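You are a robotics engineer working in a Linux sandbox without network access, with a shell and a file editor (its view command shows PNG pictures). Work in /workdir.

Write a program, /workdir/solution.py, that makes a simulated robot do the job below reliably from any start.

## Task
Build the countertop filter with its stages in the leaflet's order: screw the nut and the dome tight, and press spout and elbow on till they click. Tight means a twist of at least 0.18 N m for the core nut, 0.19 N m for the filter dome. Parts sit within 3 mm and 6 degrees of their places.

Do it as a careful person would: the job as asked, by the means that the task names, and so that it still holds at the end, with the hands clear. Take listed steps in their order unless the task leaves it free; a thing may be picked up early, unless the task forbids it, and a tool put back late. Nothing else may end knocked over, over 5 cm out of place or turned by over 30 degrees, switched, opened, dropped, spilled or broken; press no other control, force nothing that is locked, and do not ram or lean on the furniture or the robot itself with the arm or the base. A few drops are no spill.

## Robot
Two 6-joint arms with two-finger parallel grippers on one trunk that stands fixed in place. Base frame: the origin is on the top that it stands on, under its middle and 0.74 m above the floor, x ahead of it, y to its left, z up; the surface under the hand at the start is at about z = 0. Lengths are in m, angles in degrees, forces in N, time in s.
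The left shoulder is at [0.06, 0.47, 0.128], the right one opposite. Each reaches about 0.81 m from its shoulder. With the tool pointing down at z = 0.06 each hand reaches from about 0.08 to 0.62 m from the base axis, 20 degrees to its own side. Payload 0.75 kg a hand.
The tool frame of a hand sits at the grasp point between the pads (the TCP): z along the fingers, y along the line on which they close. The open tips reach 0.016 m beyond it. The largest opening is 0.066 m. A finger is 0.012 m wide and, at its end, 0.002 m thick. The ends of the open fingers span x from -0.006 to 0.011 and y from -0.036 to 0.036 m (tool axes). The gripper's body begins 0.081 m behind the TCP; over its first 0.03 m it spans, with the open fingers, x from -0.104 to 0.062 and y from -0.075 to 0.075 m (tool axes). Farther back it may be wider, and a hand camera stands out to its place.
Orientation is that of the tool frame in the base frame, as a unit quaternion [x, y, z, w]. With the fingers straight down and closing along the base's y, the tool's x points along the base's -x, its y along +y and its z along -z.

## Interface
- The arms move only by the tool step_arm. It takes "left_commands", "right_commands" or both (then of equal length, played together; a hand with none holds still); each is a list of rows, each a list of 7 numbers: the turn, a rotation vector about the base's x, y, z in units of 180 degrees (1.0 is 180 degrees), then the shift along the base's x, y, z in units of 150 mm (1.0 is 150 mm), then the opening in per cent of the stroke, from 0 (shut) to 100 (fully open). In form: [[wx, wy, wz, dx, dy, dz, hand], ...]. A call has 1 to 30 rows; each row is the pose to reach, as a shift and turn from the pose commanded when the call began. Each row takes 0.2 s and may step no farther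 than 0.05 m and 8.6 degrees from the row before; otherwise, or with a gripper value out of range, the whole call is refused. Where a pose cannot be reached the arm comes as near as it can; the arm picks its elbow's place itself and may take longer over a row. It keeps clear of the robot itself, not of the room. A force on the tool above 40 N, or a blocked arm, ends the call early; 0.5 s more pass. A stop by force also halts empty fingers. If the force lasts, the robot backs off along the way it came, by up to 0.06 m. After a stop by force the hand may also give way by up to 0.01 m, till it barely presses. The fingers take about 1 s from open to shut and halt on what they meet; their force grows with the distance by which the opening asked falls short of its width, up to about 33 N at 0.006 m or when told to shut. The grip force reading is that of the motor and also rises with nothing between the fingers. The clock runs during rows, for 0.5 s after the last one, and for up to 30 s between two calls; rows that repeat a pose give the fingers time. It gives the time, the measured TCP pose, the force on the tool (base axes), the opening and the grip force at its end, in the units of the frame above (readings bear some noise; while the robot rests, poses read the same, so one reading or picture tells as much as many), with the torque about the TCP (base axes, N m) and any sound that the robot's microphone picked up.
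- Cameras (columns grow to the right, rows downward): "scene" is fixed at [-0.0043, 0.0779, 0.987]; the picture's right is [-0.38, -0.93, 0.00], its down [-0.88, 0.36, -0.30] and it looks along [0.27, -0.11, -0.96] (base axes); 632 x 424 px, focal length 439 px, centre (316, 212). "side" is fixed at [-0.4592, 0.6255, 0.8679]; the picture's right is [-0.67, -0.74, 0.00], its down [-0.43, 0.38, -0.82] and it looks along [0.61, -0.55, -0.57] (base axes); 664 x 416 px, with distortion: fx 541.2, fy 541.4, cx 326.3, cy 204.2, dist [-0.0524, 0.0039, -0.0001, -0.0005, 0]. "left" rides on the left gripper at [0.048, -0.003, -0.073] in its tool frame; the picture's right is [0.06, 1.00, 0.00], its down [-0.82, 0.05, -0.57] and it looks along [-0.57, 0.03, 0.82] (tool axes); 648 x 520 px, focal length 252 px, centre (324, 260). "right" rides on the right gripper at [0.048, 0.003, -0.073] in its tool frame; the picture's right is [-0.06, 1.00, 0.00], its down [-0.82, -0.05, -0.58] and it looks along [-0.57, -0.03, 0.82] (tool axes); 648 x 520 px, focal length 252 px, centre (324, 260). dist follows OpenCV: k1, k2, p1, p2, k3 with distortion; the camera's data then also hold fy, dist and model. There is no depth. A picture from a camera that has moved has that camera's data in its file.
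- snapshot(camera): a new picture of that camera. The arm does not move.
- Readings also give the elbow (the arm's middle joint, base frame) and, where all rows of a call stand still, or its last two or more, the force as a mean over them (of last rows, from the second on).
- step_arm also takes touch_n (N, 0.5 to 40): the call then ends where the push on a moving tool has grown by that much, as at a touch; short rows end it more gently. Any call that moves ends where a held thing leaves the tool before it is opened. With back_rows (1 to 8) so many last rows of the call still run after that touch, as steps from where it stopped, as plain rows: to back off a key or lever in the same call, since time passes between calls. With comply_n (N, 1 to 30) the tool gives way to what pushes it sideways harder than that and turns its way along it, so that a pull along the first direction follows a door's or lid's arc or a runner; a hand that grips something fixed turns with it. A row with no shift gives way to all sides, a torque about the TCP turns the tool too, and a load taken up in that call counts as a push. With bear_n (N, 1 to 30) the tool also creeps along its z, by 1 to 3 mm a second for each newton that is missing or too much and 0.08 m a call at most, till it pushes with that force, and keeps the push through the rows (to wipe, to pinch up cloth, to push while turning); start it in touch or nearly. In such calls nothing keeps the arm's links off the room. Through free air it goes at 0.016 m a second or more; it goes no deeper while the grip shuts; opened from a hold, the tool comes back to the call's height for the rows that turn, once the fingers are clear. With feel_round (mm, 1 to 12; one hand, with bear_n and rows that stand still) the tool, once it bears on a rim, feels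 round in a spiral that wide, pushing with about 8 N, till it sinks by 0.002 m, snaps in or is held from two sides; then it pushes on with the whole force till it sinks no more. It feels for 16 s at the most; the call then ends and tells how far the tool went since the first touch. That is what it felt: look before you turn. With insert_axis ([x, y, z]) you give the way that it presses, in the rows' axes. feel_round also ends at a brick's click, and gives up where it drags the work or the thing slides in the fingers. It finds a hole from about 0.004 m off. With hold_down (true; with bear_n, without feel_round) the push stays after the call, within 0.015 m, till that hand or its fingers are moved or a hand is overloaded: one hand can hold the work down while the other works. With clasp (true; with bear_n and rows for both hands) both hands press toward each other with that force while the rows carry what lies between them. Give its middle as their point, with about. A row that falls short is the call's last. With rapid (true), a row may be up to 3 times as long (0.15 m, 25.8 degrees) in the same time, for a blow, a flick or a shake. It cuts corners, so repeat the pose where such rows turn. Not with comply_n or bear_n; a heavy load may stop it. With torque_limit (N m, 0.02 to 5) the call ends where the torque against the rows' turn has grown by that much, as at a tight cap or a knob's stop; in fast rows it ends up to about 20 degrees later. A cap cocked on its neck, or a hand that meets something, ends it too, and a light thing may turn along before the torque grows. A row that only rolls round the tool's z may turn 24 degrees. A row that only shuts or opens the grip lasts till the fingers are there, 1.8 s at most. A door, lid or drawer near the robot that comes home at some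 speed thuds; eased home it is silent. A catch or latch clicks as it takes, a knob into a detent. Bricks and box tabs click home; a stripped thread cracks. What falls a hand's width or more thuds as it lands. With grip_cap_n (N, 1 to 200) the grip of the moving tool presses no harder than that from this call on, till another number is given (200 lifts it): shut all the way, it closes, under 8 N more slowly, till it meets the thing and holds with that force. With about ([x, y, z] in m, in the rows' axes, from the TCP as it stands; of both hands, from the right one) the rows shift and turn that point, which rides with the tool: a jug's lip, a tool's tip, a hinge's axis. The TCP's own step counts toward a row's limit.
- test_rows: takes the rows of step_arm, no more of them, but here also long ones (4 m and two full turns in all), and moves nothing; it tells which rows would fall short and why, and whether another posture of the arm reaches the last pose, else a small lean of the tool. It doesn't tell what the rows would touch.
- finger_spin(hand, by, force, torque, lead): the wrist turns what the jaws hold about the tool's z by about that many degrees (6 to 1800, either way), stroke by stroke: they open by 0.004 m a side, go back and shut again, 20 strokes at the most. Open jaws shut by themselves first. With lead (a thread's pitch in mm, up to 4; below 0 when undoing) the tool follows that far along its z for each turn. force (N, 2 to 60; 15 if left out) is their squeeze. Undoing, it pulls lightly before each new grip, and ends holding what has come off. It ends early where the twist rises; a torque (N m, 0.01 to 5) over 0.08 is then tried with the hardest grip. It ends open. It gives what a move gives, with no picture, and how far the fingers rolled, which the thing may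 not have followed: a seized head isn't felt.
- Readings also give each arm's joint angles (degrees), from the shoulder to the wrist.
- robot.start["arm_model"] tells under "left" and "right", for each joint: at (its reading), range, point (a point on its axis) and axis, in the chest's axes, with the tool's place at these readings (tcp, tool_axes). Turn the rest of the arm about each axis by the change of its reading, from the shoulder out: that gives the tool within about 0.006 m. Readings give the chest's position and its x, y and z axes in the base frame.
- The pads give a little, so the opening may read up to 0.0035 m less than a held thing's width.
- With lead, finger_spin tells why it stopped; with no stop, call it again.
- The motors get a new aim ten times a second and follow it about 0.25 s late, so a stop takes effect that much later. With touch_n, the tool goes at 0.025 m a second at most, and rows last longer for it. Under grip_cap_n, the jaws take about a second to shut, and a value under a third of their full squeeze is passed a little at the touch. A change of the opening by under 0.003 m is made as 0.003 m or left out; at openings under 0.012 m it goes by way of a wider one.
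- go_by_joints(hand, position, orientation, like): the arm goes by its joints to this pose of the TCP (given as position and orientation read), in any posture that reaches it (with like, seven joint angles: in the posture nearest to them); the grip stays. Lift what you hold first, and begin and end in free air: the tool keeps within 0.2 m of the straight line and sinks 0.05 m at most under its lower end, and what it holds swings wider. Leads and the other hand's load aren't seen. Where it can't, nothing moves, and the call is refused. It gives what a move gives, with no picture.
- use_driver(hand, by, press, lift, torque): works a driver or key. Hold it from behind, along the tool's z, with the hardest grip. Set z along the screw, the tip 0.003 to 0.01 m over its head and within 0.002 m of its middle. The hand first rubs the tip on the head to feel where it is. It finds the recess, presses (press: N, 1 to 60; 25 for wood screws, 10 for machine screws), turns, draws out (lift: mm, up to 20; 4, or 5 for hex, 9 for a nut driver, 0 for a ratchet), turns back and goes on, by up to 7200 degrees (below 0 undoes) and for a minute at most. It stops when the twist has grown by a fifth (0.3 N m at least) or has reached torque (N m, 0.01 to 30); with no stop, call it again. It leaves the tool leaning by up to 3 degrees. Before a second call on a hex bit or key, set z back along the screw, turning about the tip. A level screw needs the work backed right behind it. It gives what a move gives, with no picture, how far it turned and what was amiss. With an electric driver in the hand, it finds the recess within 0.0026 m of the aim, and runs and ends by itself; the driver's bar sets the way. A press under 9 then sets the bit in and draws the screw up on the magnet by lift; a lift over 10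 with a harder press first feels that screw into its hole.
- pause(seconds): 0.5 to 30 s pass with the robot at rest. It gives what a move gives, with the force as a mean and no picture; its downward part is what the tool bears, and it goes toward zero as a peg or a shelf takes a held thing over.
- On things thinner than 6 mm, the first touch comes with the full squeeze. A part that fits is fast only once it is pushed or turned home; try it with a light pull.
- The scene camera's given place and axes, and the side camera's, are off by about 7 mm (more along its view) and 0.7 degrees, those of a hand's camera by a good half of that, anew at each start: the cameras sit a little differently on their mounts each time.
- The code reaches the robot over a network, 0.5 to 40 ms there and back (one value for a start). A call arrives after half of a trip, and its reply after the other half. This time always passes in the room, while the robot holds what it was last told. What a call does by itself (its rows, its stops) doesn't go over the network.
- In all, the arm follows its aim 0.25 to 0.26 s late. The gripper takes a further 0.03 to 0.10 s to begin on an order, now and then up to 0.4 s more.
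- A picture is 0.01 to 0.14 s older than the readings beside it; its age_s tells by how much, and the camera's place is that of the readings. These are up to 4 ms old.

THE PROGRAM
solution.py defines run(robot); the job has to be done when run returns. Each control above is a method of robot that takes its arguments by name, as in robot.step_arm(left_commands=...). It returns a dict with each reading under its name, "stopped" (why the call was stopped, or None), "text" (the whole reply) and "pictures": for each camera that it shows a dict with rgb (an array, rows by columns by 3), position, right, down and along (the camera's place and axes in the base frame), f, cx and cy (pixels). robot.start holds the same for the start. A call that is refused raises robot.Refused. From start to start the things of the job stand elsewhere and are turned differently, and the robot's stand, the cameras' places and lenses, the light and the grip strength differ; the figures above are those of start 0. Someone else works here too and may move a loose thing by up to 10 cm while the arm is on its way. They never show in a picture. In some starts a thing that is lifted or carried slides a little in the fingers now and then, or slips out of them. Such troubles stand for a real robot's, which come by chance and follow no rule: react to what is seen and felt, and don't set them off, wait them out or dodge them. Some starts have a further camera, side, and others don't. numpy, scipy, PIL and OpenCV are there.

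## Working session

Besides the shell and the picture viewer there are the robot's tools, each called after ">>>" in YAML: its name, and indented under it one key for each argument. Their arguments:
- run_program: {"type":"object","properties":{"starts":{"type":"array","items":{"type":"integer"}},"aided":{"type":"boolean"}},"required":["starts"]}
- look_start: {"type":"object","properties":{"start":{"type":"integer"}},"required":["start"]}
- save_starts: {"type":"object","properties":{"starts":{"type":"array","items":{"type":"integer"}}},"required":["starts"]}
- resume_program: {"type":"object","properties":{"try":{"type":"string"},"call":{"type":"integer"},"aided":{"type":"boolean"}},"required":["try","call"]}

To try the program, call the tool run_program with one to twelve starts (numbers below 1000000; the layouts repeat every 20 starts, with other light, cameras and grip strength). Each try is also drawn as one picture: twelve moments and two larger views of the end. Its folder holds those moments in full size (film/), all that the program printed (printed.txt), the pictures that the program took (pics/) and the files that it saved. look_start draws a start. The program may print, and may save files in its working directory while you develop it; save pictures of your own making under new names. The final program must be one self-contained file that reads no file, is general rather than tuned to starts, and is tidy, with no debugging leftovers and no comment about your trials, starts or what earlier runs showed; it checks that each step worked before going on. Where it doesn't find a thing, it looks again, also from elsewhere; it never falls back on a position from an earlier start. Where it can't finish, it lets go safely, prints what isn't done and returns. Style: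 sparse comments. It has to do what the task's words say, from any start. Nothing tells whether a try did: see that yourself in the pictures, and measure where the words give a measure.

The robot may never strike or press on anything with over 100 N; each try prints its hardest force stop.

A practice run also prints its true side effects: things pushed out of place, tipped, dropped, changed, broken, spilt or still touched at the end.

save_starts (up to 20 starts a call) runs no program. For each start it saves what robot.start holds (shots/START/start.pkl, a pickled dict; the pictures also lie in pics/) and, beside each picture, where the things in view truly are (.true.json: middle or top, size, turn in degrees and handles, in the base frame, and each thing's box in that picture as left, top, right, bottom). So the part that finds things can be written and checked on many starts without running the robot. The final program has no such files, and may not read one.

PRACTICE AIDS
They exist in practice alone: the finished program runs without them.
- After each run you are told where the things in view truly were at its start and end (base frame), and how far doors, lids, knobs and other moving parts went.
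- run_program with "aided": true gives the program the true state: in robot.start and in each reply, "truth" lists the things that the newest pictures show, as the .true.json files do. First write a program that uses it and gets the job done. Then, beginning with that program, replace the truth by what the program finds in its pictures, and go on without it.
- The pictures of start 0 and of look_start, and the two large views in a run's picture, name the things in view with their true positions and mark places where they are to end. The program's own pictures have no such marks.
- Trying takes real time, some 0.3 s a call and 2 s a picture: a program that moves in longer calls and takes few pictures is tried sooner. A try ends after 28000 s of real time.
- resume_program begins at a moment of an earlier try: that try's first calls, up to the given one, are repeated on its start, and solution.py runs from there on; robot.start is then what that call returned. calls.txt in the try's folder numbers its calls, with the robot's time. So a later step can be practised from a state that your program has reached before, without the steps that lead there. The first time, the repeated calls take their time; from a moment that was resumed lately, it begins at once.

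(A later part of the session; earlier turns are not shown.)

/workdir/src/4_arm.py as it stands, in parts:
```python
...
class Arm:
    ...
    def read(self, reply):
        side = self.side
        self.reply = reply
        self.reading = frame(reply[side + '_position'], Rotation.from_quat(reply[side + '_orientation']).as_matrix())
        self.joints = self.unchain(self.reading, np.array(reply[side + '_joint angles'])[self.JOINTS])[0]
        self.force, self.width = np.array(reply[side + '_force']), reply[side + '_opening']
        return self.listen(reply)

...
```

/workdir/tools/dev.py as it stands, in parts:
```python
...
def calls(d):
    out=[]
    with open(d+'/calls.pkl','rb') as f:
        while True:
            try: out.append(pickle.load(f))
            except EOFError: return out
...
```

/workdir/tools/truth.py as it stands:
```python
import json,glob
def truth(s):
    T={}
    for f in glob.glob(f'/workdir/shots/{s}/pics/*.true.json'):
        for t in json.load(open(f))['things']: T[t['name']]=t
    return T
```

```bash
cd /workdir; cat src/9_* src/0_dev.txt; cat exp/f1.py exp/f2.py; cat tools/dev.py tools/show.sh tools/fits.py tools/build.py
```

```text
SNUG, TIGHT = 0.12, 0.26
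STROKE = 165
ATTEMPTS = 5


class Job(Handling):
    """Each part is put on, and then made fast."""

    def slide_on(self, arm, part):
        yaw = self.approach(arm, 0.0012)
        self.thread(arm, max(SHOULDER - 0.008, part.level), yaw, 7)
        arm.lower(self.over(part.level - 0.0005, yaw), 12, 0.025)
        self.release(arm)
        self.back_off(arm)
        self.see_seated(arm.look(), part)

    def push_on(self, arm, part):
        """The seal is a snug fit: it has to meet the core's shoulder squarely."""
        yaw = self.approach(arm, 0.0012)
        self.centre(arm, SHOULDER + 0.005, yaw, 0.0006)
        for most in (10, 18, 25, 32):
            arm.lower(self.over(SHOULDER - 0.014, yaw), most, 0.006)
            self.see_both(arm)
            aside, level, lean = self.misplaced(arm)
            if level < SHOULDER - 0.008 or lean > 4 or aside > 0.0028:
                break
        if level > SHOULDER - 0.008:
            raise Trouble('the seal does not go onto the core')
        arm.lower(self.over(part.level, yaw), 28, 0.018, 0.008)
        self.release(arm)

    def press_down(self, arm, part):
        """Presses on a disc with a fingertip on either side of the core, till it is seen to be seated."""
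        if part is not SEAL and self.mounted[part][2, 3] < part.level + 0.002:
            return
        yaw = facing(arm.tool)
        for ahead in (0, 0.002, -0.002):
            tool = pointing(self.base[:3, 3], yaw, 38) @ frame(-TIP - ahead * X)
            arm.settle(raised(tool, self.mounted[part][2, 3] + part.height + 0.008), 0.001)
            arm.grip(0.022)
            arm.lower(raised(tool, part.level + part.height - 0.004), 25, 0.008, 0)
            self.mounted[part] = frame((transform(arm.tool, TIP)[2] - self.base[2, 3] - part.height) * Z)
            arm.ease()
            arm.opening = 0.05
            self.back_off(arm)
            if self.see_seated(arm.look(), part) < 0.0018:
                return
        raise Trouble(f'the {part.name} does not go down')

    def set_nut(self, arm, part):
        self.thread(arm, part.level + 0.006, self.approach(arm, 0.001), 5)
        self.release(arm, 0.028)

    def set_dome(self, arm, part):
        yaw = self.approach(arm, 0.001)
        self.thread(arm, SHOULDER - 0.014, yaw, 6)
        for level in (0.115, 0.05):
            arm.lower(self.over(level, yaw), 6, 0.025)
            self.see_both(arm)
        self.thread(arm, part.level + 0.005, yaw, 6)
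        self.release(arm)

    def stand_over(self, arm, part):
        """Brings the axis about which the open hand rolls onto that of the nut or the dome."""
        hold = self.where(part)[:3, 3] * FLAT + (self.base[2, 3] + part.level + part.turning) * Z
        arm.settle(pointing(hold, facing(arm.tool), 0) @ frame(arm.offset * FLAT), 0.0008, 0.003, 0.8)
        arm.relax()

    def turn(self, arm, part, to, step, twist):
        """One stroke clockwise, pushing down so that the base stays put. Returns whether the twist stopped it."""
        opening = arm.opening
        arm.grip(0)
        tell(arm, 'grip')  #D
        if not self.grips(arm, part):
            raise Trouble(f'the fingers did not close on the {part.name}')
        arm.move(arm.tool, push=12 if twist == TIGHT else 9)
        tell(arm, 'push')  #D
        stopped = arm.roll(to, step, torque_limit=twist)
        tell(arm, 'turned')  #D
        arm.relax()
        arm.grip(opening)
        truly(self.robot, arm.side, part.name, 'filter base')  #D
        return 'torque' in (stopped or '')

    def tighten(self, arm, part):
        """Turns in long strokes till the part seats, then slowly up to the twist."""
        snug = tight = False
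        for _ in range(18):
            left = self.see_seated(arm.look(), part)
            self.stand_over(arm, part)
            snug, tight = snug and left < 0.002, tight and left < 0.002
            if tight:
                arm.roll(0)
                arm.move(arm.tool @ turned(Y, -20))
                return self.back_off(arm)
            if not snug or arm.joints[5] > STROKE - 40:
                arm.roll(arm.joints[5] - 180 if snug else -STROKE)
                self.stand_over(arm, part)
            if snug:
                checkpoint(self, part.name + ' snug')  #D
                snug = tight = self.turn(arm, part, arm.joints[5] + 40, 2, TIGHT)
            else:
                snug = self.turn(arm, part, STROKE, 11.5 if left < part.pitch + 0.001 else 23, SNUG)
        raise Trouble(f'the {part.name} does not get tight')

    def plug_on(self, arm, part):
        self.approach(arm, 0.001)
        self.thread(arm, part.level + 0.002, 0, 6)
        truly(self.robot, arm.side, part.name, 'filter base')  #D
        self.push_home(arm, part, 32 if self.firm else 13 if part is SPOUT else 9)

    def clicked(self):
        return any(arm.clicked for arm in self.arms.values())

    def push_home(self, arm, part, most):
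        if not self.clicked():
            arm.lower(self.over(part.level - 0.008), most, 0.004, 0)
        self.release(arm, 0.02 if part is SPOUT else 0.012)
        self.mounted[part] = part.seat
        self.back_off(arm)
        truly(self.robot, arm.side, part.name, 'filter base')  #D
        self.see_seated(arm.look(), part)
        if self.clearance(arm.tool, hand_points(arm.width)) < 0.015:
            self.back_off(arm)

    def press_home(self, arm, part):
        """Till it has clicked, presses on the spout's sleeve or on top of the elbow, with either hand."""
        arms = [arm, self.arms['left']]
        for _ in range(2):
            if self.clicked():
                break
            checkpoint(self, part.name + ' loose')  #D
            arm, hold = self.come_to(arms, part, BY_FOOT if part is SPOUT else ON_TOP, 0.03 if part is SPOUT else 0)
            if part is SPOUT:
                self.close_on(arm, part, hold)
                self.push_home(arm, part, 32)
            else:
                arm.grip(0, 10)
                arm.settle(raised(self.where(part) @ hold, 0.006), 0.001)
                arm.lower(raised(self.base @ part.seat @ hold, -0.006), 32, 0.004, 0)
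                arm.ease()
                arm.opening = 0.04
                self.back_off(arm)
                truly(self.robot, arm.side, part.name, 'filter base')  #D
                self.see_seated(arm.look(), part)
        if not self.clicked():
            raise Trouble(f'the {part.name} does not click')

    def recover(self, arm, part, attempt):
        """Finds out where things are after a step went wrong."""
        self.withdraw()
        if self.held and attempt % 2 == 0 and part is not SPOUT:
            self.put_back(arm)
        in_doubt = not self.held and (part not in self.places or attempt > 2)
        self.survey()
        if in_doubt and arm.calibrated and not self.clicked():
            self.seek(arm, part)
        if part is SPOUT:
            self.places.pop(part, None)

    def install(self, part):
        arm = self.arms['left' if part in (SEAL, *STAGES) else 'right']
        put_on, make_fast = {
            SEAL: (self.push_on, self.press_down), NUT: (self.set_nut, self.tighten), DOME: (self.set_dome, self.tighten),
            SPOUT: (self.plug_on, self.press_home), ELBOW: (self.plug_on, self.press_home),
        }.get(part, (self.slide_on, self.press_down))
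        self.shunned = []
        for hand in self.arms.values():
            hand.clicked = False
        for attempt in range(ATTEMPTS):
            try:
                if attempt:
                    self.recover(arm, part, attempt)
                self.take_turn(arm)
                if arm.side == 'right' and SPOUT not in (*self.places, *self.mounted, self.held):
                    self.find_spout(arm)
                if part not in self.mounted:
                    if not self.held:
                        checkpoint(self, part.name)  #D
                        self.pick(arm, part)
                    put_on(arm, part)
                elif part.round:
                    self.come_to([arm], part, part.grasps, min(part.width + 0.028, FULL_OPENING))
                make_fast(arm, part)
                self.mounted[part] = part.seat
                return self.built.append(part)
            except Trouble as trouble:
                log('TROUBLE', trouble)  #D
                reason = trouble
        raise reason

    def leave(self):
        """Sets down what is still held, and takes both hands away."""
        for _ in range(2):
            try:
                if len(self.built) < len(PARTS):
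                    self.withdraw()
                for arm in self.arms.values():
                    if self.held and self.grips(arm, self.held):
                        self.put_back(arm)
                    self.park(arm)
                return
            except Trouble as trouble:
                print(f'While taking the hands away: {trouble}.')


def run(robot):
    job = Job(robot)
    try:
        job.survey()
        for part in PARTS:
            job.install(part)
    except Trouble as trouble:
        print('Not done:', ', '.join(part.name for part in PARTS if part not in job.built), f'({trouble}).')
    job.leave()


import os, pickle, time
np.set_printoptions(precision=2, suppress=True, linewidth=200)
DEV = dict(calls=[], trace=[], n=0, t=0, quiet=False, out='.')
def log(*a):
    with open(DEV['out'] + '/log.txt', 'a') as f:
        print('%3d %5.1f' % (DEV['n'], DEV['t']), *[('%.2f' % x) if isinstance(x, float) else x for x in a], file=f)
def trace(kind, **k): DEV['trace'].append((kind, k))
def note(tag, view, fit, *a):
    log(tag, 'q %.2f n %d c %.2f' % (fit.quality, fit.count, getattr(fit, 'colour', 0)), 1000 * fit.pose[:3, 3], 'tilt', np.degrees(fit.pose[:2, 2]), 'yaw %.1f' % heading(fit.pose[:, 0]), *a)
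    im = np.clip(view.image[..., ::-1], 0, 255).astype(np.uint8).copy(); im[~view.free] //= 2
    im = cv2.resize(im, None, fx=2, fy=2)
    if id(view) in getattr(fit, 'marks', {}):
        for p, o, g in zip(*fit.marks[id(view)]):
            cv2.circle(im, tuple(map(int, (2 * p + 0.5).round())), 1, (0, 255, 0) if abs(o) < 1 and g > 0.034 else (0, 0, 255), -1)
    os.makedirs(DEV['out'] + '/fits', exist_ok=True)
    cv2.imwrite(DEV['out'] + '/fits/%03d_%s.jpg' % (DEV['n'], tag.replace(' ', '_')), im, [1, 85])
class Recorder:
    def __init__(s, robot):
        s.robot, s.start, s.Refused = robot, robot.start, robot.Refused
        s.keep('start', {}, robot.start)
    def keep(s, name, k, r):
        r = dict(r)
        if 'pictures' in r:
            r['pictures'] = {c: dict(p, rgb=cv2.imencode('.png', p['rgb'], [16, 1])[1]) for c, p in r['pictures'].items()}
        with open('calls.pkl', 'ab') as f: pickle.dump((name, k, r), f)
    def __getattr__(s, name):
        def call(**k):
            DEV['n'] += 1
            r = getattr(s.robot, name)(**k); s.keep(name, k, r)
            DEV['t'] = r.get('t', DEV['t']); DEV['truth'] = r.get('truth', DEV.get('truth'))
            usual = ('stops so far', 'left_', 'right_', 'chest', 't:', 'left joints allow', 'right joints allow', 'taken', 'truth')
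            odd = [l for l in r['text'].split('\n') if l and not l.startswith(usual)]
            if odd and name != 'snapshot': log('      >>', name, odd)
            return r
        return call
class _Out(pickle.Pickler):
    def persistent_id(s, o): return o.name if isinstance(o, Part) else None
class _In(pickle.Unpickler):
    def persistent_load(s, n): return next(p for p in PARTS if p.name == n)
def checkpoint(job, tag, **extra):
    log('=====', tag)
    st = dict(job={k: v for k, v in job.__dict__.items() if k not in ('robot', 'arms')}, n=DEV['n'], extra=extra,
              arms={h: {k: v for k, v in a.__dict__.items() if k != 'robot'} for h, a in job.arms.items()})
    with open(DEV['out'] + '/ck_%03d_%s.pkl' % (DEV['n'], tag.replace(' ', '_')), 'wb') as f: _Out(f).dump(st)
def restore(robot, path):
    st = _In(open(path, 'rb')).load(); job = Job.__new__(Job); job.__dict__.update(st['job']); job.robot = robot; job.arms = {}
    for h, d in st['arms'].items():
        a = job.arms[h] = Arm.__new__(Arm); a.__dict__.update(d); a.robot = robot
    DEV['n'] = st['n']; job.__dict__.setdefault('shunned', [])
    return job, st['extra']
def truly(robot, camera, *names):
    r = robot.snapshot(camera=camera)
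    for t in (r.get('truth') or {}).get('things', []) if isinstance(r.get('truth'), dict) else r.get('truth') or []:
        if any(n in t['name'] for n in names): log('   TRUE', t['name'], t['centre'], 'yaw', t.get('yaw'), 'tilt', t.get('tilt'), t.get('foot_top_z'))
    return r
def layout(robot):
    p = np.array(robot.start['left_position'] + robot.start['right_position'])
    T = robot.start['truth']; T = T.get('things', T) if isinstance(T, dict) else T
    b = next(t for t in T if t['name'] == 'filter base')
    import json
    def base(s):
        J = json.load(open('/workdir/shots/%d/pics/000_scene.true.json' % s)); J = J.get('things', J) if isinstance(J, dict) else J
        return next(t for t in J if t['name'] == 'filter base')['centre']
    return int(np.argmin([np.linalg.norm(np.subtract(base(s), b['centre'])) for s in range(20)]))
def tell(arm, tag):
    log(tag, 1000 * arm.tool[:3, 3], 'tilt', np.degrees(arm.tool[:2, 2]), 'j5 %.1f' % arm.joints[5], arm.force, arm.reply[arm.side + '_ft_torque'], 'w %.1f' % (1000 * arm.width), 'push %.1f' % arm.push)
_run0 = run
def run(robot):
    try: _run0(robot)
    except Exception:
        import traceback; log(traceback.format_exc()); print('CRASH', traceback.format_exc(limit=-1)[-300:])
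_run0 = run
def run(robot):
    global ATTEMPTS
    s = layout(robot); log('layout', s)
    if s not in FULL: PARTS[:] = [DOME, SPOUT, ELBOW]
    ATTEMPTS = 3
    try: _run0(robot)
    except Exception:
        import traceback; log(traceback.format_exc()); print('CRASH', traceback.format_exc(limit=-1)[-300:])
FULL = (16, 0, 7)
import glob,pickle,json,time,sys,os
for _f in sorted(glob.glob('/workdir/src/[1-9]_*.py')): exec(compile(open(_f).read(),_f,'exec'))
exec(open("/workdir/src/0_dev.txt").read()); DEV["out"]="/workdir/v"
exec(open('/workdir/tools/truth.py').read())
def draw(v,shape=None,pose=None,fit=None,sc=2,crop=None,pad=25,size=None):
    im=np.clip(v.image[...,::-1],0,255).astype(np.uint8); im=im.copy(); im[~v.free]//=2
    if fit is not None and id(v) in getattr(fit,'marks',{}): px,off,g=fit.marks[id(v)]; good=(np.abs(off)<1)&(g>0.034)
    elif shape is not None:
        P,a,seen=outline(shape.edges,inverse(v.place)@pose); px=v.pixels(P)[seen]; good=np.ones(len(px),bool)
    else: px=np.zeros((0,2)); good=[]
    H,W=v.free.shape
    if crop=='auto':
        crop=(0,0,W,H) if not len(px) else (int(np.clip(px[:,0].min()-pad,0,W-10)),int(np.clip(px[:,1].min()-pad,0,H-10)),int(np.clip(px[:,0].max()+pad,10,W)),int(np.clip(px[:,1].max()+pad,10,H)))
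    if crop is None: crop=(0,0,W,H)
    im=im[crop[1]:crop[3],crop[0]:crop[2]]
    if size: sc=size/max(im.shape[:2])
    im=cv2.resize(im,None,fx=sc,fy=sc,interpolation=cv2.INTER_CUBIC)
    for p,gd in zip(px,good): cv2.circle(im,tuple(map(int,((p-crop[:2]+0.5)*sc-0.5).round())),1,(0,255,0) if gd else (0,0,255),-1)
    return im
def grid(ims,cols,out='/workdir/v/a.png',labels=None):
    h=max(i.shape[0] for i in ims); w=max(i.shape[1] for i in ims)
    M=np.zeros(((len(ims)+cols-1)//cols*h,cols*w,3),np.uint8)
    for k,i in enumerate(ims):
        M[k//cols*h:k//cols*h+i.shape[0],k%cols*w:k%cols*w+i.shape[1]]=i
        if labels: cv2.putText(M,str(labels[k]),(k%cols*w+2,k//cols*h+12),0,0.42,(0,255,255),1)
    cv2.imwrite(out,M)
def loadlog(d): return pickle.load(open(d+'/log.pkl','rb'))
def calls(d):
    out=[]
    with open(d+'/calls.pkl','rb') as f:
        while True:
            try: out.append(pickle.load(f))
            except EOFError: return out
def decode(r):
    r=dict(r)
    if 'pictures' in r: r['pictures']={c:dict(p,rgb=cv2.imdecode(p['rgb'],1)) for c,p in r['pictures'].items()}
    return r
class Fake:
    class Refused(Exception): pass
    def __init__(s,start): s.start=start
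class Replay:
    class Refused(Exception): pass
    class End(BaseException): pass
    def __init__(s,d):
        s.L=calls(d); s.start=decode(s.L[0][2]); s.i=0
    def __getattr__(s,name):
        def call(**k):
            s.i+=1; DEV['n']=s.i
            if s.i>=len(s.L): raise Replay.End()
            if s.L[s.i][0]!=name: print('mismatch',s.i,name,s.L[s.i][0]); raise Replay.End()
            return decode(s.L[s.i][2])
        return call
def replay(d,f=None):
    os.system('rm -rf /workdir/v/log.txt /workdir/v/fits'); import traceback
    try: (f or run)(Replay(d))
    except (Exception,Replay.End):
        tb=sys.exc_info()[2]; traceback.print_exc(limit=-1); fr=[]
        while tb: fr.append(tb.tb_frame); tb=tb.tb_next
        return {x.f_code.co_name:x.f_locals for x in fr}
def scatter(series,title='',size=(400,300)):
    im=np.full((size[1],size[0],3),255,np.uint8); X_=np.concatenate([s[0] for s in series]); Y_=np.concatenate([s[1] for s in series])
    x0,x1,y0,y1=X_.min(),X_.max(),Y_.min(),Y_.max(); f=lambda x,y:(int(10+(x-x0)/(x1-x0+1e-9)*(size[0]-20)),int(size[1]-10-(y-y0)/(y1-y0+1e-9)*(size[1]-40)))
    cv2.line(im,f(0,y0),f(0,y1),(200,200,200)); cv2.line(im,f(x0,0),f(x1,0),(200,200,200))
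    for s,c in zip(series,[(200,0,0),(0,0,220),(0,150,0),(0,150,200),(150,0,150)]):
        for x,y in zip(*s): cv2.circle(im,f(x,y),2,c,-1)
    cv2.putText(im,'%s x[%.2f,%.2f] y[%.2f,%.2f]'%(title,x0,x1,y0,y1),(2,14),0,0.42,(0,0,0),1); return im
def viewat(d,ck,i,side,off=0):
    L=calls(d); job,_=restore(None,ck); a=job.arms[side]
    j=i-off-1
    while side+'_opening' not in L[j][2]: j-=1
    a.read(L[j][2])
    class R:
        def snapshot(s,camera): return decode(L[i-off][2])
    a.robot=R(); return job,a,a.look()
show () 
{ 
    awk -v a=$2 -v b=$3 '$1>=a && $1<=b' runs/$1/log.txt | grep -v ' cpu\|dome tray' | sed 's/  */ /g; s/\[ /[/g; s/ \]/]/g' | cut -c1-${4:-160}
}
import sys,cv2,numpy as np
# usage: fits.py cols scale x0,y0,x1,y1(orig px) run/name ...
cols,sc=int(sys.argv[1]),float(sys.argv[2]); box=[2*int(v) for v in sys.argv[3].split(',')]
ims=[]
for a in sys.argv[4:]:
    r,n=a.split('/'); im=cv2.imread(f'/workdir/runs/{r}/fits/{n}.jpg')[box[1]:box[3],box[0]:box[2]]
    im=cv2.resize(im,None,fx=sc/2,fy=sc/2,interpolation=cv2.INTER_AREA if sc<2 else cv2.INTER_CUBIC); cv2.putText(im,a,(3,14),0,0.5,(0,255,255),1); ims.append(im)
while len(ims)%cols: ims.append(0*ims[0])
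cv2.imwrite('/workdir/v/a.png',np.vstack([np.hstack(ims[i:i+cols]) for i in range(0,len(ims),cols)]))
import sys,glob,re
final='final' in sys.argv; extra=[a for a in sys.argv[1:] if a.endswith('.py')]
files=sorted(glob.glob('/workdir/src/[1-9]_*.py'))
txt=''.join(open(f).read() for f in files)
if final:
    txt=''.join(l for l in txt.splitlines(True) if not l.rstrip().endswith('#D'))
else:
    txt+=open('/workdir/src/0_dev.txt').read()+''.join('\n\n'+open(f).read() for f in extra)
    txt+='''
_run = run
def run(robot):
    t0 = time.process_time()
    try: _run(Recorder(robot))
    finally:
        pickle.dump(DEV['trace'], open('trace.pkl', 'wb')); log('cpu', time.process_time() - t0)
'''
open('/workdir/solution.py','w').write(txt); compile(txt,'solution.py','exec'); print(len(txt.splitlines()),'lines')
```

```bash
cd /workdir; . tools/show.sh; grep -n -i "spout" runs/031_start16/log.txt | cut -c1-200 | sed 's/  */ /g' | head -60; python3 tools/fits.py 3 1 0,0,648,520 031_start16/262_spot_spout 031_start16/555_spot_spout 031_start16/559_spout
```

```text
323:262 406.6 spot spout q 0.84 n 127 c 0.82 [ 379.25 -376.69 3.43] tilt [0.61 0.86] yaw 126.0
559:546 788.9 ===== spout
562:548 792.5 plan spout [28] 0.00 6.54
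570:555 811.9 spot spout q 0.92 n 133 c 0.80 [ 399.22 -362.8 4.06] tilt [-0.91 0.83] yaw -8.9
571:555 811.9 ===== spout
574:557 816.8 plan spout [7] 0.00 6.02
576:559 824.0 spout q 0.57 n 163 c 0.82 [ 396.75 -364.44 2.74] tilt [-1.34 0.95] yaw -8.9 moved [-2.47 -1.64 -1.31]
601:581 863.8 ===== spout above
611:590 877.0 TRUE spout [0.396, -0.015, 0.103] yaw 20.00 tilt 2 [0.03, 0.176]
619:598 886.5 TRUE spout [0.394, -0.014, 0.102] yaw 21.00 tilt 0 [0.03, 0.174]
```

View /workdir/v/a.png

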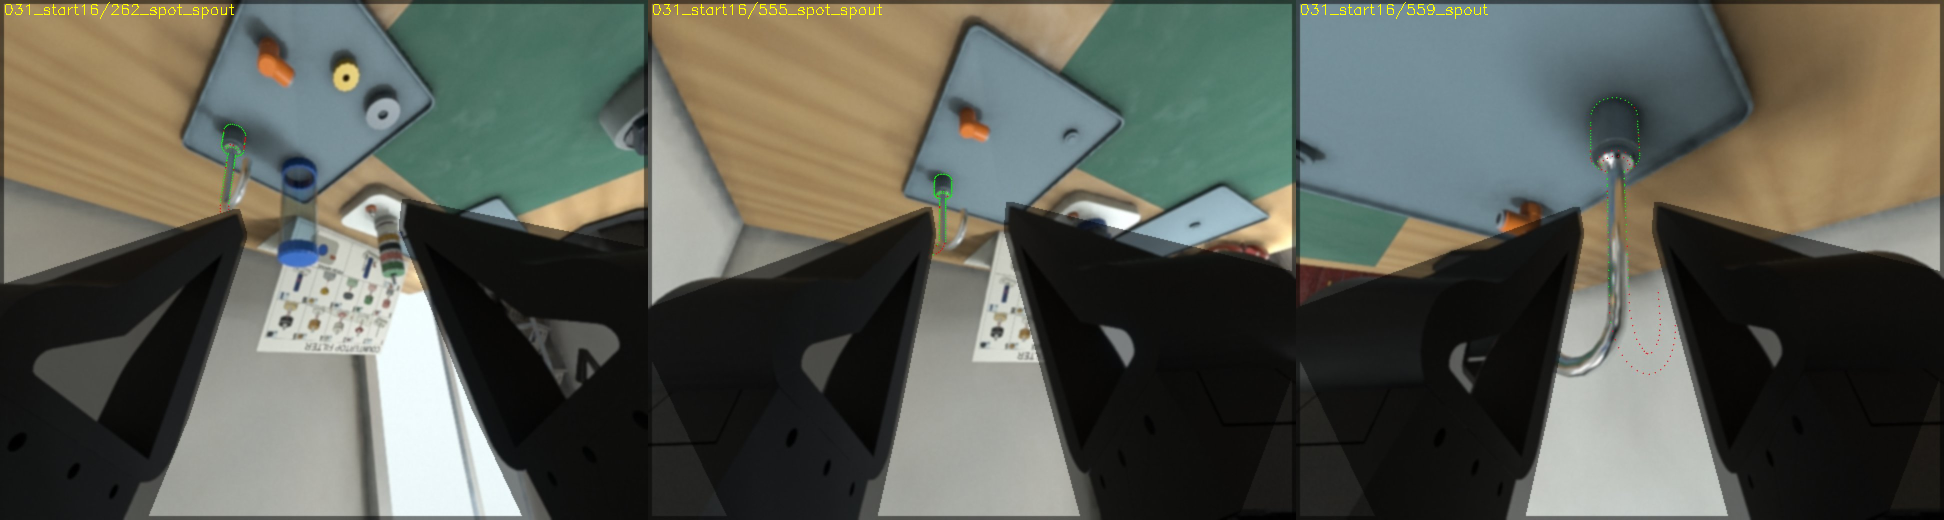

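```bash
cd /workdir; . tools/show.sh; show 031_start8 120 175 200; echo; show 031_start3 160 215 220
```

```text
121 171.4 settle 4 [-0.01 -0.37 -0.04] [0.08 0.13 0.06]
122 172.3 ===== filter dome snug
123 173.8 grip [227.75 -62.53 185.51] tilt [-0.11 -0.3] j5 -107.1 [-1.5 -5.1 0.3] [-0.01, 0.07, 0.05] w 57.0 push 0.0
124 175.5 push [227.85 -62.13 185.21] tilt [-0.11 -0.18] j5 -107.1 [1.2 5. 14.9] [-0.76, 0.12, -0.02] w 57.0 push 11.7
125 177.2 >> step_arm ['stopped in row 4 (right hand): the torque grew by the amount asked; the commanded pose is now the measured one']
125 177.2 turned [227.82 -61.75 185.12] tilt [0.02 -0.13] j5 -102.0 [-0.9 -3.5 1.2] [0.16, -0.13, -0.36] w 57.0 push 0.0
128 179.1 TRUE filter base [0.224, -0.064, 0.082] yaw -4.00 tilt 0 [0.0, 0.164]
128 179.1 TRUE filter dome [0.224, -0.064, 0.106] yaw -53.00 tilt 0 [0.024, 0.187]
129 179.1 base q 1.00 n 72 c 0.47 [229.73 -61.62 0.58] tilt [0. -0.11] yaw -4.5 moved [0.26 -0.14 0.2]
129 179.1 seated q 0.98 n 53 c 0.83 [229.49 -62.07 24.19] tilt [-0. -0.] yaw -4.5 off [-0.24 -0.45 -0.39] [0. -0. -0.]
133 183.2 settle 4 [-0.69 0.25 0.66] [0.25 0.01 0.42]
137 189.1 ===== spout
137 189.1 travel right [342.59 -381.93 274.29] margin 2.1 [22.95 114.51] 14
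139 192.8 spot inlet elbow q 0.65 n 40 c 0.44 [264.98 -360.22 3.91] tilt [0.05 0.01] yaw 82.0
139 192.8 spot pressure plate q 0.95 n 64 c 0.59 [236.41 -235.76 11.77] tilt [0.02 -0.02] yaw 0.0
139 192.8 plan spout [1] 0.00 3.27
139 192.8 detour 0.03
139 192.8 travel right [378.52 -401.99 99.26] margin 2.6 [118.26 14.61] 29
141 201.8 spout q 0.78 n 142 c 0.82 [384.48 -368.47 3.63] tilt [-2.29 0.1] yaw -92.1 moved [0.81 2.03 -0.67]
142 203.1 settle 1 [-0.65 0.75 -0.36] [-0.19 0.06 -0.11]
143 204.6 lower 5.22 push 0.4 [-2.4 3.75] [0.26 0.29 -0.16] [1.4 -1.3 3.9] 30.90
144 206.1 lower -0.24 push -0.3 [-0.57 -0.32] [0.03 0.21 0.12] [2. -0.3 3.5] 30.90
144 206.1 settle 0 [-0.57 -0.32 0.24] [0.03 0.21 0.12]
145 207.3 gripped 8.10 25.20
146 209.0 travel right [309.88 -94.1 112.44] margin 4.0 [18.78 15.28] 15
148 212.8 held q 0.61 n 88 c 1.00 [0.6 -0.22 0.53] tilt [1.73 0.23] yaw 0.5 turned [-0.22 1.73 0.53]
148 212.8 base q 0.82 n 123 c 0.45 [229.89 -61.66 0.53] tilt [0.01 -0.04] yaw -4.5 moved [0.15 -0.04 -0.05]
148 212.8 misplaced [22.12 54.03 1.4]
150 216.2 settle 2 [-0.47 0.06 -1.11] [-0.19 0.01 0.16]
151 216.2 held q 0.71 n 86 c 1.00 [0.95 0.39 2.35] tilt [-1.71 -0.34] yaw -0.7 turned [0.35 -1.71 -0.71]
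151 216.2 base q 0.83 n 129 c 0.47 [229.4 -61.72 0.41] tilt [0.17 0.] yaw -4.5 moved [-0.49 -0.05 -0.12]
151 216.2 misplaced [1.33 47.96 2.]
153 218.7 settle 2 [-0.2 -0.3 0.03] [0.01 0.29 -0.11]
154 218.7 (wide search, near had 0.61)
154 218.7 held q 0.72 n 86 c 1.00 [-1.46 0.29 5.46] tilt [1.72 -0.1] yaw -1.9 turned [0.07 1.72 -1.87]
154 218.7 base q 0.82 n 130 c 0.46 [229.7 -61.67 0.61] tilt [0.21 -0.03] yaw -4.5 moved [0.3 0.05 0.2]
154 218.7 misplaced [2.78 45.49 2.24]
160 225.4 settle 5 [0.22 1.31 -1.35] [0.09 0.1 -0.25]
161 225.4 held q 0.69 n 86 c 1.00 [0.05 -0. -0.69] tilt [1.26 0.06] yaw 0.2 turned [-0.06 1.26 0.19]
161 225.4 base q 0.80 n 138 c 0.48 [229.76 -61.63 0.48] tilt [0.07 -0.05] yaw -4.5 moved [0.06 0.04 -0.13]
161 225.4 misplaced [2.3 51.34 1.33]
163 228.3 settle 2 [0.38 -0.03 0.39] [-0.25 0.28 -0.06]
164 228.3 held q 0.70 n 84 c 1.00 [-0.12 0.19 0.72] tilt [-1.65 -0.08] yaw -0.4 turned [0.09 -1.65 -0.38]
164 228.3 base q 0.81 n 140 c 0.47 [229.63 -61.86 0.3] tilt [0.04 -0.09] yaw -4.5 moved [-0.13 -0.23 -0.18]
164 228.3 misplaced [1.88 48.59 1.58]
164 228.3 ===== spout above
164 228.3 lower 17.01 push -1.2 [0.34 0.2] [-0.74 -1.39 -0.19] [-5.4 -5.1 0.4] 8.10
165 230.2 lower 10.17 push 0.9 [-0.8 0.67] [0.12 -0.29 -0.11] [1.8 1.1 2.3] 8.10
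166 231.6 lower 8.66 push 5.6 [-0.78 0.7] [-0.34 -0.05 -0.09] [7.3 3.1 14.1] 8.10
173 238.2 settle 5 [0.41 -0.46 0.52] [-0.36 -0.26 -0.08]
173 238.2 lower 12.14 push -0.4 [0.41 -0.46] [-0.36 -0.26 -0.08] [10.2 10.2 -1.6] 8.10
174 239.6 lower 8.35 push 3.6 [0.72 -0.63] [-0.49 -0. -0.18] [6.9 5.6 9.5] 8.10
175 240.9 lower 8.33 push 10.6 [0.63 -0.52] [-0.71 -0.03 -0.1] [3.6 0.4 15.9] 8.10

163 263.1 settle 5 [-0.1 -0.94 -2.95] [-0.75 0.04 -0.25]
164 263.1 held q 0.87 n 77 c 0.31 [-0.08 -0.58 0.19] tilt [0.87 1.] yaw 1.6 turned [-0.99 0.89 1.56]
164 263.1 base q 0.71 n 133 c 0.28 [214.48 54.75 0.39] tilt [0.2 0.32] yaw -39.1 moved [-0.33 -0.18 0.07]
164 263.1 misplaced [1.45 51.97 0.77]
170 269.4 settle 5 [0.41 -0.21 3.32] [0.45 0.01 -0.33]
171 269.4 held q 0.87 n 77 c 0.30 [0.12 0.56 -0.29] tilt [-0.84 -0.64] yaw -1.5 turned [0.65 -0.84 -1.49]
171 269.4 base q 0.69 n 125 c 0.28 [214.91 54.78 0.5] tilt [0.2 0.28] yaw -39.1 moved [0.43 0.03 0.11]
171 269.4 misplaced [0.86 46.05 0.59]
171 269.4 ===== inlet elbow above
171 269.4 lower 14.46 push -2.1 [1.49 0.55] [0.58 0.1 -2.21] [-0.9 20. -1.9] 17.20
172 272.2 lower 9.53 push 1.6 [0.76 -0.5] [0.02 -0.14 -0.18] [0. -17.4 2.4] 17.20
173 273.6 lower 1.30 push -0.1 [-1.31 -0.47] [-0.09 0. -0.05] [0.6 4.2 3.6] 17.20
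174 274.5 lower -0.82 push -0.4 [-1.3 -0.37] [-0.21 0.27 0.22] [2.3 -12.8 1.4] 17.20
175 274.5 TRUE filter base [0.212, 0.041, 0.082] yaw -39.00 tilt 0 [0.0, 0.164]
175 274.5 TRUE inlet elbow [0.17, 0.101, 0.05] yaw -39.00 tilt 1 [0.033, 0.067]
175 274.5 lower 9.18 push -0.4 [-1.3 -0.37] [-0.21 0.27 0.22] [2.3 -12.8 1.4] 17.20
176 275.9 lower 7.85 push 1.4 [-1. -0.55] [-0.07 0.62 0.21] [2.3 -14.7 2.5] 17.20
177 277.4 lower 7.79 push 2.0 [-0.86 -0.66] [-0.6 0.22 -0.2] [2.4 13.5 1.9] 17.20
178 278.5 lower 7.58 push 4.7 [-0.79 -0.86] [-0.19 0.03 -0.09] [1.8 -1.3 10.3] 17.20
179 279.4 >> step_arm ["right hand out of reach, approached as far as the arm can: row 2 (row 2: the arm would meet the robot's body; short by 0.003 m and 0.0 degrees)"]
182 282.1 >> step_arm ["right hand out of reach, approached as far as the arm can: row 1 (row 1: the arm would meet the robot's body; short by 0.019 m and 1.0 degrees)"]
182 282.1 TROUBLE the right arm was stopped: right hand out of reach, approached as far as the arm can
186 285.8 >> step_arm ["right hand out of reach, approached as far as the arm can: row 2 (row 2: the arm would meet the robot's body; short by 0.008 m and 0.0 degrees)"]
186 285.8 TROUBLE the right arm was stopped: right hand out of reach, approached as far as the arm can
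190 289.4 >> step_arm ["right hand out of reach, approached as far as the arm can: row 1 (row 1: the arm would meet the robot's body; short by 0.012 m and 1.0 degrees)"]
190 289.4 TROUBLE the right arm was stopped: right hand out of reach, approached as far as the arm can
194 293.3 >> step_arm ["right hand out of reach, approached as far as the arm can: row 2 (row 2: the arm would meet the robot's body; short by 0.009 m and 0.0 degrees)"]
198 296.7 >> step_arm ["right hand out of reach, approached as far as the arm can: row 1 (row 1: the arm would meet the robot's body; short by 0.01 m and 0.0 degrees)"]
```

```bash
cd /workdir; . tools/show.sh; show 031_start3 140 162 220; cat > /tmp/a.py <<'E'
exec(open('/workdir/tools/dev.py').read())
L=calls('runs/031_start3')
for i in range(150,len(L)):
    n,k,r=L[i]
    if 'right_position' in r: print(i,n,r['right_position'],r['right_joint angles'],r['right_elbow'],r['right_force'],[l for l in r['text'].split('\n') if 'allow' in l or 'reach' in l])
E
python3 /tmp/a.py | cut -c1-330 | tail -32; ls runs/031_start3 runs/031_start3/film
```

```text
140 195.5 >> step_arm ['heard: snap']
140 195.5 lower 7.73 push 12.8 [1.42 -1.34] [-0.37 -0.2 0.08] [-1.1 0.2 20.2] 8.20
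144 199.9 TRUE filter base [0.212, 0.041, 0.082] yaw -39.00 tilt 0 [0.0, 0.164]
144 199.9 TRUE spout [0.23, -0.033, 0.102] yaw -41.00 tilt 0 [0.03, 0.174]
145 199.9 base q 0.88 n 225 c 0.28 [215.35 54.3 0.16] tilt [0.11 -0.17] yaw -39.0 moved [0.2 -0.43 0.13]
145 199.9 seated q 0.79 n 114 c 1.00 [250.23 0.37 29.43] tilt [-0.21 -0.28] yaw -39.3 off [-0.68 0.64 -0.13] [0.28 -0.21 -0.31]
145 199.9 ===== inlet elbow
145 199.9 travel right [242.72 -235.38 201.64] margin 9.0 [24.82 146.89] 19
147 205.3 spot inlet elbow q 1.00 n 64 c 0.75 [216.65 -271.24 2.26] tilt [-0.09 0.05] yaw -91.5
147 205.3 spot core nut q 0.86 n 86 c 0.58 [182.91 -195.94 4.92] tilt [0. -0.05] yaw 0.0
147 205.3 plan inlet elbow [109] 1.50 4.83
147 205.3 travel right [214.06 -244.5 53.13] margin 2.9 [147.77 14.27] 9
149 209.6 inlet elbow q 0.90 n 73 c 0.64 [217.45 -271.4 0.87] tilt [0.54 0.91] yaw -92.2 moved [0.8 -0.16 -1.39]
150 210.8 settle 1 [0.2 0.26 -0.96] [-0.13 0.21 -0.25]
150 210.8 lower 14.96 push 2.0 [0.2 0.26] [-0.13 0.21 -0.25] [-0.3 0.8 3.4] 42.00
151 212.2 lower 7.61 push 1.3 [-0.49 0.9] [0.24 -0. -0.] [0. -0.4 3.7] 42.00
152 213.5 lower -0.51 push -1.1 [-0.74 -0.48] [-0.1 0.16 0.3] [-0.9 1.5 4.1] 42.00
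152 213.5 settle 0 [-0.74 -0.48 0.51] [-0.1 0.16 0.3]
153 214.6 gripped 17.20 27.90
154 216.0 detour 0.03
154 216.0 detour 0.01
154 216.0 travel right [147.54 139.59 85.48] margin -9.6 [25.84 15.28] 46
157 256.7 held q 0.87 n 77 c 0.30 [1.48 0.61 -1.24] tilt [0.49 -0.3] yaw -0.3 turned [0.3 0.49 -0.33]
157 256.7 base q 0.75 n 149 c 0.29 [214.81 54.93 0.32] tilt [0.09 0.06] yaw -39.1 moved [-0.54 0.62 0.16]
157 256.7 misplaced [17.37 58.69 0.84]
165 step_arm [0.16, 0.1057, 0.0741] [93.3, 53.0, 0.0, 44.2, -41.8, 85.8, -39.4] [0.0439, -0.195, 0.2611] [-1.6, 21.0, -1.7] ["right joints allow a turn about the tool's z of: [210.0, -130.0]"]
166 step_arm [0.1599, 0.1053, 0.0785] [93.3, 52.5, 0.0, 44.4, -41.7, 85.8, -39.8] [0.044, -0.196, 0.2641] [-0.1, 8.6, -3.7] ["right joints allow a turn about the tool's z of: [210.0, -130.0]"]
167 step_arm [0.1596, 0.1064, 0.0808] [93.3, 52.4, 0.0, 44.1, -41.8, 85.9, -39.8] [0.044, -0.196, 0.2641] [2.0, -17.6, 0.4] ["right joints allow a turn about the tool's z of: [210.0, -130.0]"]
168 step_arm [0.1589, 0.1055, 0.0761] [93.4, 52.5, 0.0, 44.8, -41.7, 85.5, -39.3] [0.044, -0.196, 0.2641] [0.4, -14.3, -0.7] ["right joints allow a turn about the tool's z of: [210.0, -130.0]"]
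169 step_arm [0.1589, 0.1073, 0.0782] [93.4, 52.9, 0.0, 43.7, -41.7, 85.9, -39.7] [0.044, -0.1949, 0.2621] [0.3, -18.7, -1.3] ["right joints allow a turn about the tool's z of: [210.0, -130.0]"]
170 step_arm [0.1592, 0.1066, 0.0741] [93.4, 52.8, 0.0, 44.7, -41.9, 85.2, -39.6] [0.0439, -0.1962, 0.2619] [-0.9, 20.0, -1.9] ["right joints allow a turn about the tool's z of: [210.0, -130.0]"]
172 step_arm [0.1597, 0.1076, 0.0692] [93.3, 54.4, 0.0, 42.4, -41.7, 86.5, -38.1] [0.0441, -0.192, 0.2539] [0.0, -17.4, 2.4] ["right joints allow a turn about the tool's z of: [210.0, -130.0]"]
173 step_arm [0.1618, 0.1076, 0.061] [93.1, 54.8, 0.0, 43.4, -42.0, 85.4, -37.2] [0.045, -0.191, 0.2521] [0.6, 4.2, 3.6] ["right joints allow a turn about the tool's z of: [210.0, -130.0]"]
174 step_arm [0.1618, 0.1075, 0.0589] [93.2, 55.0, 0.0, 43.5, -42.2, 85.3, -36.8] [0.0439, -0.1909, 0.252] [2.3, -12.8, 1.4] ["right joints allow a turn about the tool's z of: [210.0, -130.0]"]
176 step_arm [0.1615, 0.1077, 0.0576] [93.3, 55.1, 0.0, 43.6, -42.4, 85.2, -36.5] [0.0441, -0.19, 0.2511] [2.3, -14.7, 2.5] ["right joints allow a turn about the tool's z of: [210.0, -130.0]"]
177 step_arm [0.1614, 0.1078, 0.0575] [93.2, 54.4, 0.0, 44.9, -42.2, 84.2, -36.2] [0.0448, -0.1919, 0.254] [2.4, 13.5, 1.9] ["right joints allow a turn about the tool's z of: [210.0, -130.0]"]
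178 step_arm [0.1613, 0.108, 0.0573] [93.1, 54.8, 0.0, 44.0, -42.0, 84.7, -36.7] [0.0451, -0.1909, 0.2519] [1.8, -1.3, 10.3] ["right joints allow a turn about the tool's z of: [210.0, -70.0]"]
179 step_arm [0.1609, 0.1084, 0.0564] [93.2, 55.1, 0.0, 43.6, -42.0, 84.9, -37.3] [0.0441, -0.19, 0.251] [0.8, 11.3, 14.5] ["right hand out of reach, approached as far as the arm can: row 2 (row 2: the arm would meet the robot's body; short by 0.003 m and 0.0 degrees)", "right joints allow a turn about the tool's z of: [210.0, 0
180 step_arm [0.1609, 0.1084, 0.0564] [93.2, 55.1, 0.0, 43.6, -42.0, 84.9, -37.3] [0.0441, -0.19, 0.251] [0.6, 10.4, 14.5] ["right joints allow a turn about the tool's z of: [210.0, 0.0]"]
181 step_arm [0.1596, 0.1067, 0.0482] [93.2, 55.9, 0.0, 43.5, -41.5, 85.0, -37.2] [0.044, -0.1892, 0.2469] [3.0, -8.7, 8.4] ["right joints allow a turn about the tool's z of: [210.0, 0.0]"]
182 step_arm [0.1596, 0.1067, 0.0482] [93.2, 55.9, 0.0, 43.5, -41.5, 85.1, -37.2] [0.044, -0.1892, 0.2469] [1.8, 2.2, 7.7] ["right hand out of reach, approached as far as the arm can: row 1 (row 1: the arm would meet the robot's body; short by 0.019 m and 1.0 degrees)", "right joints allow a turn about the tool's z of: [210.0, 0
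183 step_arm [0.1595, 0.1067, 0.0482] [93.2, 55.9, 0.0, 43.5, -41.5, 85.1, -37.2] [0.044, -0.1892, 0.2469] [2.4, 2.6, 7.6] ["left joints allow a turn about the tool's z of: [180.0, -170.0]"]
184 step_arm [0.1595, 0.1067, 0.0482] [93.2, 55.9, 0.0, 43.5, -41.5, 85.1, -37.2] [0.044, -0.1892, 0.2469] [2.4, 1.1, 8.1] ["right joints allow a turn about the tool's z of: [210.0, 0.0]"]
185 step_arm [0.1606, 0.1081, 0.0509] [93.2, 55.6, 0.0, 43.6, -41.9, 84.8, -37.2] [0.0439, -0.1889, 0.248] [1.1, 18.2, 10.0] ["right joints allow a turn about the tool's z of: [210.0, 0.0]"]
186 step_arm [0.1574, 0.1037, 0.0511] [93.3, 55.5, 0.0, 43.5, -40.9, 86.2, -37.2] [0.0442, -0.189, 0.2488] [1.7, 14.6, 1.6] ["right hand out of reach, approached as far as the arm can: row 2 (row 2: the arm would meet the robot's body; short by 0.008 m and 0.0 degrees)", "right joints allow a turn about the tool's z of: [210.0, 
187 step_arm [0.1571, 0.1034, 0.0512] [93.3, 55.5, 0.0, 43.5, -40.9, 86.3, -37.2] [0.0442, -0.189, 0.2488] [1.9, 13.0, 1.8] ["left joints allow a turn about the tool's z of: [180.0, -170.0]"]
188 step_arm [0.1569, 0.1033, 0.0512] [93.3, 55.5, 0.0, 43.5, -40.8, 86.3, -37.2] [0.0439, -0.19, 0.249] [0.5, 12.3, 0.9] ["right joints allow a turn about the tool's z of: [210.0, -80.0]"]
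189 step_arm [0.1569, 0.104, 0.0539] [93.4, 55.2, 0.0, 43.5, -41.0, 86.2, -37.2] [0.0439, -0.1898, 0.25] [2.6, 14.4, 3.0] ["right joints allow a turn about the tool's z of: [210.0, -80.0]"]
190 step_arm [0.1529, 0.1006, 0.0535] [93.6, 55.2, 0.0, 43.4, -40.2, 87.3, -37.4] [0.0419, -0.19, 0.2501] [1.9, 0.4, -1.6] ["right hand out of reach, approached as far as the arm can: row 1 (row 1: the arm would meet the robot's body; short by 0.012 m and 1.0 degrees)", "right joints allow a turn about the tool's z of: [210.0, 0
191 step_arm [0.1492, 0.1003, 0.0531] [93.9, 55.1, 0.0, 43.4, -39.8, 87.4, -37.5] [0.0409, -0.1902, 0.2511] [1.4, -4.6, -2.0] ["left joints allow a turn about the tool's z of: [180.0, -170.0]"]
192 step_arm [0.1488, 0.1006, 0.0541] [93.9, 55.1, 0.0, 43.2, -39.8, 87.6, -37.6] [0.0409, -0.1902, 0.2511] [1.1, -6.4, -3.6] ["right joints allow a turn about the tool's z of: [210.0, 0.0]"]
193 step_arm [0.1485, 0.1013, 0.0551] [93.9, 55.1, 0.0, 43.1, -39.8, 87.5, -37.6] [0.0411, -0.1912, 0.2509] [0.0, 2.4, -1.8] ["right joints allow a turn about the tool's z of: [210.0, 0.0]"]
194 step_arm [0.1439, 0.103, 0.0698] [94.4, 54.6, 0.0, 41.3, -39.7, 89.1, -38.1] [0.039, -0.1921, 0.2529] [-1.2, 17.9, -1.9] ["right hand out of reach, approached as far as the arm can: row 2 (row 2: the arm would meet the robot's body; short by 0.009 m and 0.0 degrees)", "right joints allow a turn about the tool's z of: [210.0,
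195 step_arm [0.1439, 0.1033, 0.0707] [94.4, 54.5, 0.0, 41.3, -39.7, 89.0, -38.1] [0.0391, -0.1921, 0.254] [-0.4, 18.3, -1.9] ["left joints allow a turn about the tool's z of: [180.0, -170.0]"]
196 step_arm [0.1438, 0.1033, 0.0709] [94.4, 54.4, 0.0, 41.3, -39.7, 89.0, -38.1] [0.0391, -0.1921, 0.254] [0.4, 17.2, -2.4] ["right joints allow a turn about the tool's z of: [210.0, -130.0]"]
197 step_arm [0.1438, 0.1033, 0.071] [94.4, 54.4, 0.0, 41.3, -39.7, 89.0, -38.1] [0.0391, -0.1921, 0.254] [0.2, 16.5, -2.2] ["right joints allow a turn about the tool's z of: [210.0, -130.0]"]
198 step_arm [0.1437, 0.1033, 0.0712] [94.4, 54.4, 0.0, 41.3, -39.7, 89.0, -38.1] [0.0391, -0.1921, 0.254] [-0.6, 16.7, -1.6] ["right hand out of reach, approached as far as the arm can: row 1 (row 1: the arm would meet the robot's body; short by 0.01 m and 0.0 degrees)", "right joints allow a turn about the tool's z of: [210.0,
runs/031_start3:
calls.pkl
calls.txt
ck_020_filter_dome.pkl
ck_037_filter_dome_above.pkl
ck_101_filter_dome_snug.pkl
ck_118_spout.pkl
ck_132_spout_above.pkl
ck_145_inlet_elbow.pkl
ck_171_inlet_elbow_above.pkl
film
film.png
fits
log.txt
pics
printed.txt
solution.py
trace.pkl

runs/031_start3/film:
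00_0s.png
01_17s.png
02_40s.png
03_59s.png
04_75s.png
05_92s.png
06_119s.png
07_141s.png
08_168s.png
09_198s.png
10_265s.png
11_297s.png
```

```bash
cd /workdir; cat > /tmp/a.py <<'E'
exec(open('/workdir/tools/dev.py').read())
L=calls('runs/031_start3')
for i in range(154,160):
    n,k,r=L[i]
    if 'right_position' in r: print(i,n,r['t'],r['right_position'],r['right_joint angles'],r['right_elbow'],r['right_force'],[l for l in r['text'].split('\n') if 'allow' in l or 'reach' in l])
E
python3 /tmp/a.py; python3 -c "
import cv2,numpy as np
a=[cv2.imread('/workdir/runs/031_start3/film/%s.png'%n) for n in ('10_265s','11_297s')]
print(a[0].shape); cv2.imwrite('/workdir/v/a.png',np.hstack(a))"; cat tools/g5.py | head -50
```

```text
154 step_arm 216.0 [0.2165, -0.2622, 0.056] [76.6, 9.2, 0.0, 125.1, -32.4, 77.0, 11.1] [0.0852, -0.366, 0.4149] [-0.3, -0.6, -5.0] ["right joints allow a turn about the tool's z of: [160.0, -180.0]"]
155 step_arm 251.3 [0.3282, 0.2044, 0.2018] [75.8, 46.3, 0.0, 48.1, -59.6, 33.1, 20.5] [0.1229, -0.2201, 0.2922] [-2.5, -14.0, 0.6] ["right joints allow a turn about the tool's z of: [150.0, -190.0]"]
156 step_arm 256.7 [0.1495, 0.1211, 0.0865] [94.3, 62.0, 0.0, 24.4, -42.2, 95.4, -44.7] [0.038, -0.1779, 0.2162] [1.2, -16.6, -0.8] ["right joints allow a turn about the tool's z of: [220.0, -130.0]"]
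158 step_arm 258.4 [0.1636, 0.1064, 0.075] [92.8, 54.8, 0.0, 40.5, -41.3, 88.1, -39.8] [0.046, -0.1908, 0.252] [-1.2, 22.2, -0.7] ["right joints allow a turn about the tool's z of: [210.0, -130.0]"]
159 step_arm 259.4 [0.158, 0.1069, 0.0765] [93.4, 54.1, 0.0, 41.6, -41.3, 87.6, -38.6] [0.0439, -0.1929, 0.256] [-0.8, 20.1, -1.5] ["right joints allow a turn about the tool's z of: [210.0, -130.0]"]
(400, 640, 3)
exec(open('/workdir/tools/dev.py').read())
def clearhook(T): return distance(transform(T, np.r_[hand_points(0.012), hand_points(0.03)]), HOOK) > 0.004
fam={}
for h in (0.06,0.08,0.1):
    G=grasps(h*Z,[30,40,50,60,70]).reshape(-1,4,4)
    G=np.array([g for g in G if clearhook(g)])
    eye=transform(G,np.array([0.048,0,-0.073]))
    vis=distance(np.linspace(eye,0.02*Z,40,axis=1),HOOK)>0.004
    fam['h%d'%(1000*h)]=G[vis]
fam['neck-10']=grasps(0.108*Z,[-10],[-90])[:,0]; fam['neck>=0']=grasps(0.108*Z,range(0,41,10),[-90])[:,0]; fam['neck-20']=grasps(0.108*Z,[-20],[-90])[:,0]
fam['foot']=BY_FOOT
print({k:len(v) for k,v in fam.items()})
for s in range(20):
    T=truth(s); job=Job(Fake(pickle.load(open('/workdir/shots/%d/start.pkl'%s,'rb'))))
    job.base=upright(T['filter base']['centre'][:2]+[0],T['filter base']['yaw']); job.built=PARTS[:9]; job.far=0.48
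    for p in (SPOUT,ELBOW):
        t=T.get(p.name); job.places[p]=upright(t['centre'][:2]+[p.rests],t['yaw'])@frame(0.0256*Y if p is SPOUT else 0.009*X)
    out=[]; p=SPOUT; arm=job.arms['right']
    for k,G in fam.items():
        there=job.cost(arm,job.base@p.seat@G,p.width+0.01,p,p.entry+0.015-p.level); here=job.cost(arm,job.places[p]@G,p.width+0.02,p,0.05)
        c=here+there; i=c.argmin()
        out.append('%s %.1f(l%d y%d)'%(k,c[i],angle(G[i][:3,2],-Z),(heading(G[i][:,1])-90)%360) if c[i]<20 else '%s -[%.0f]'%(k,min(there.min(),99)))
    print(s,'b',np.round(job.base[:2,3],2),int(T['filter base']['yaw']),'sp',int(T['spout']['yaw']),' | '.join(out))
```

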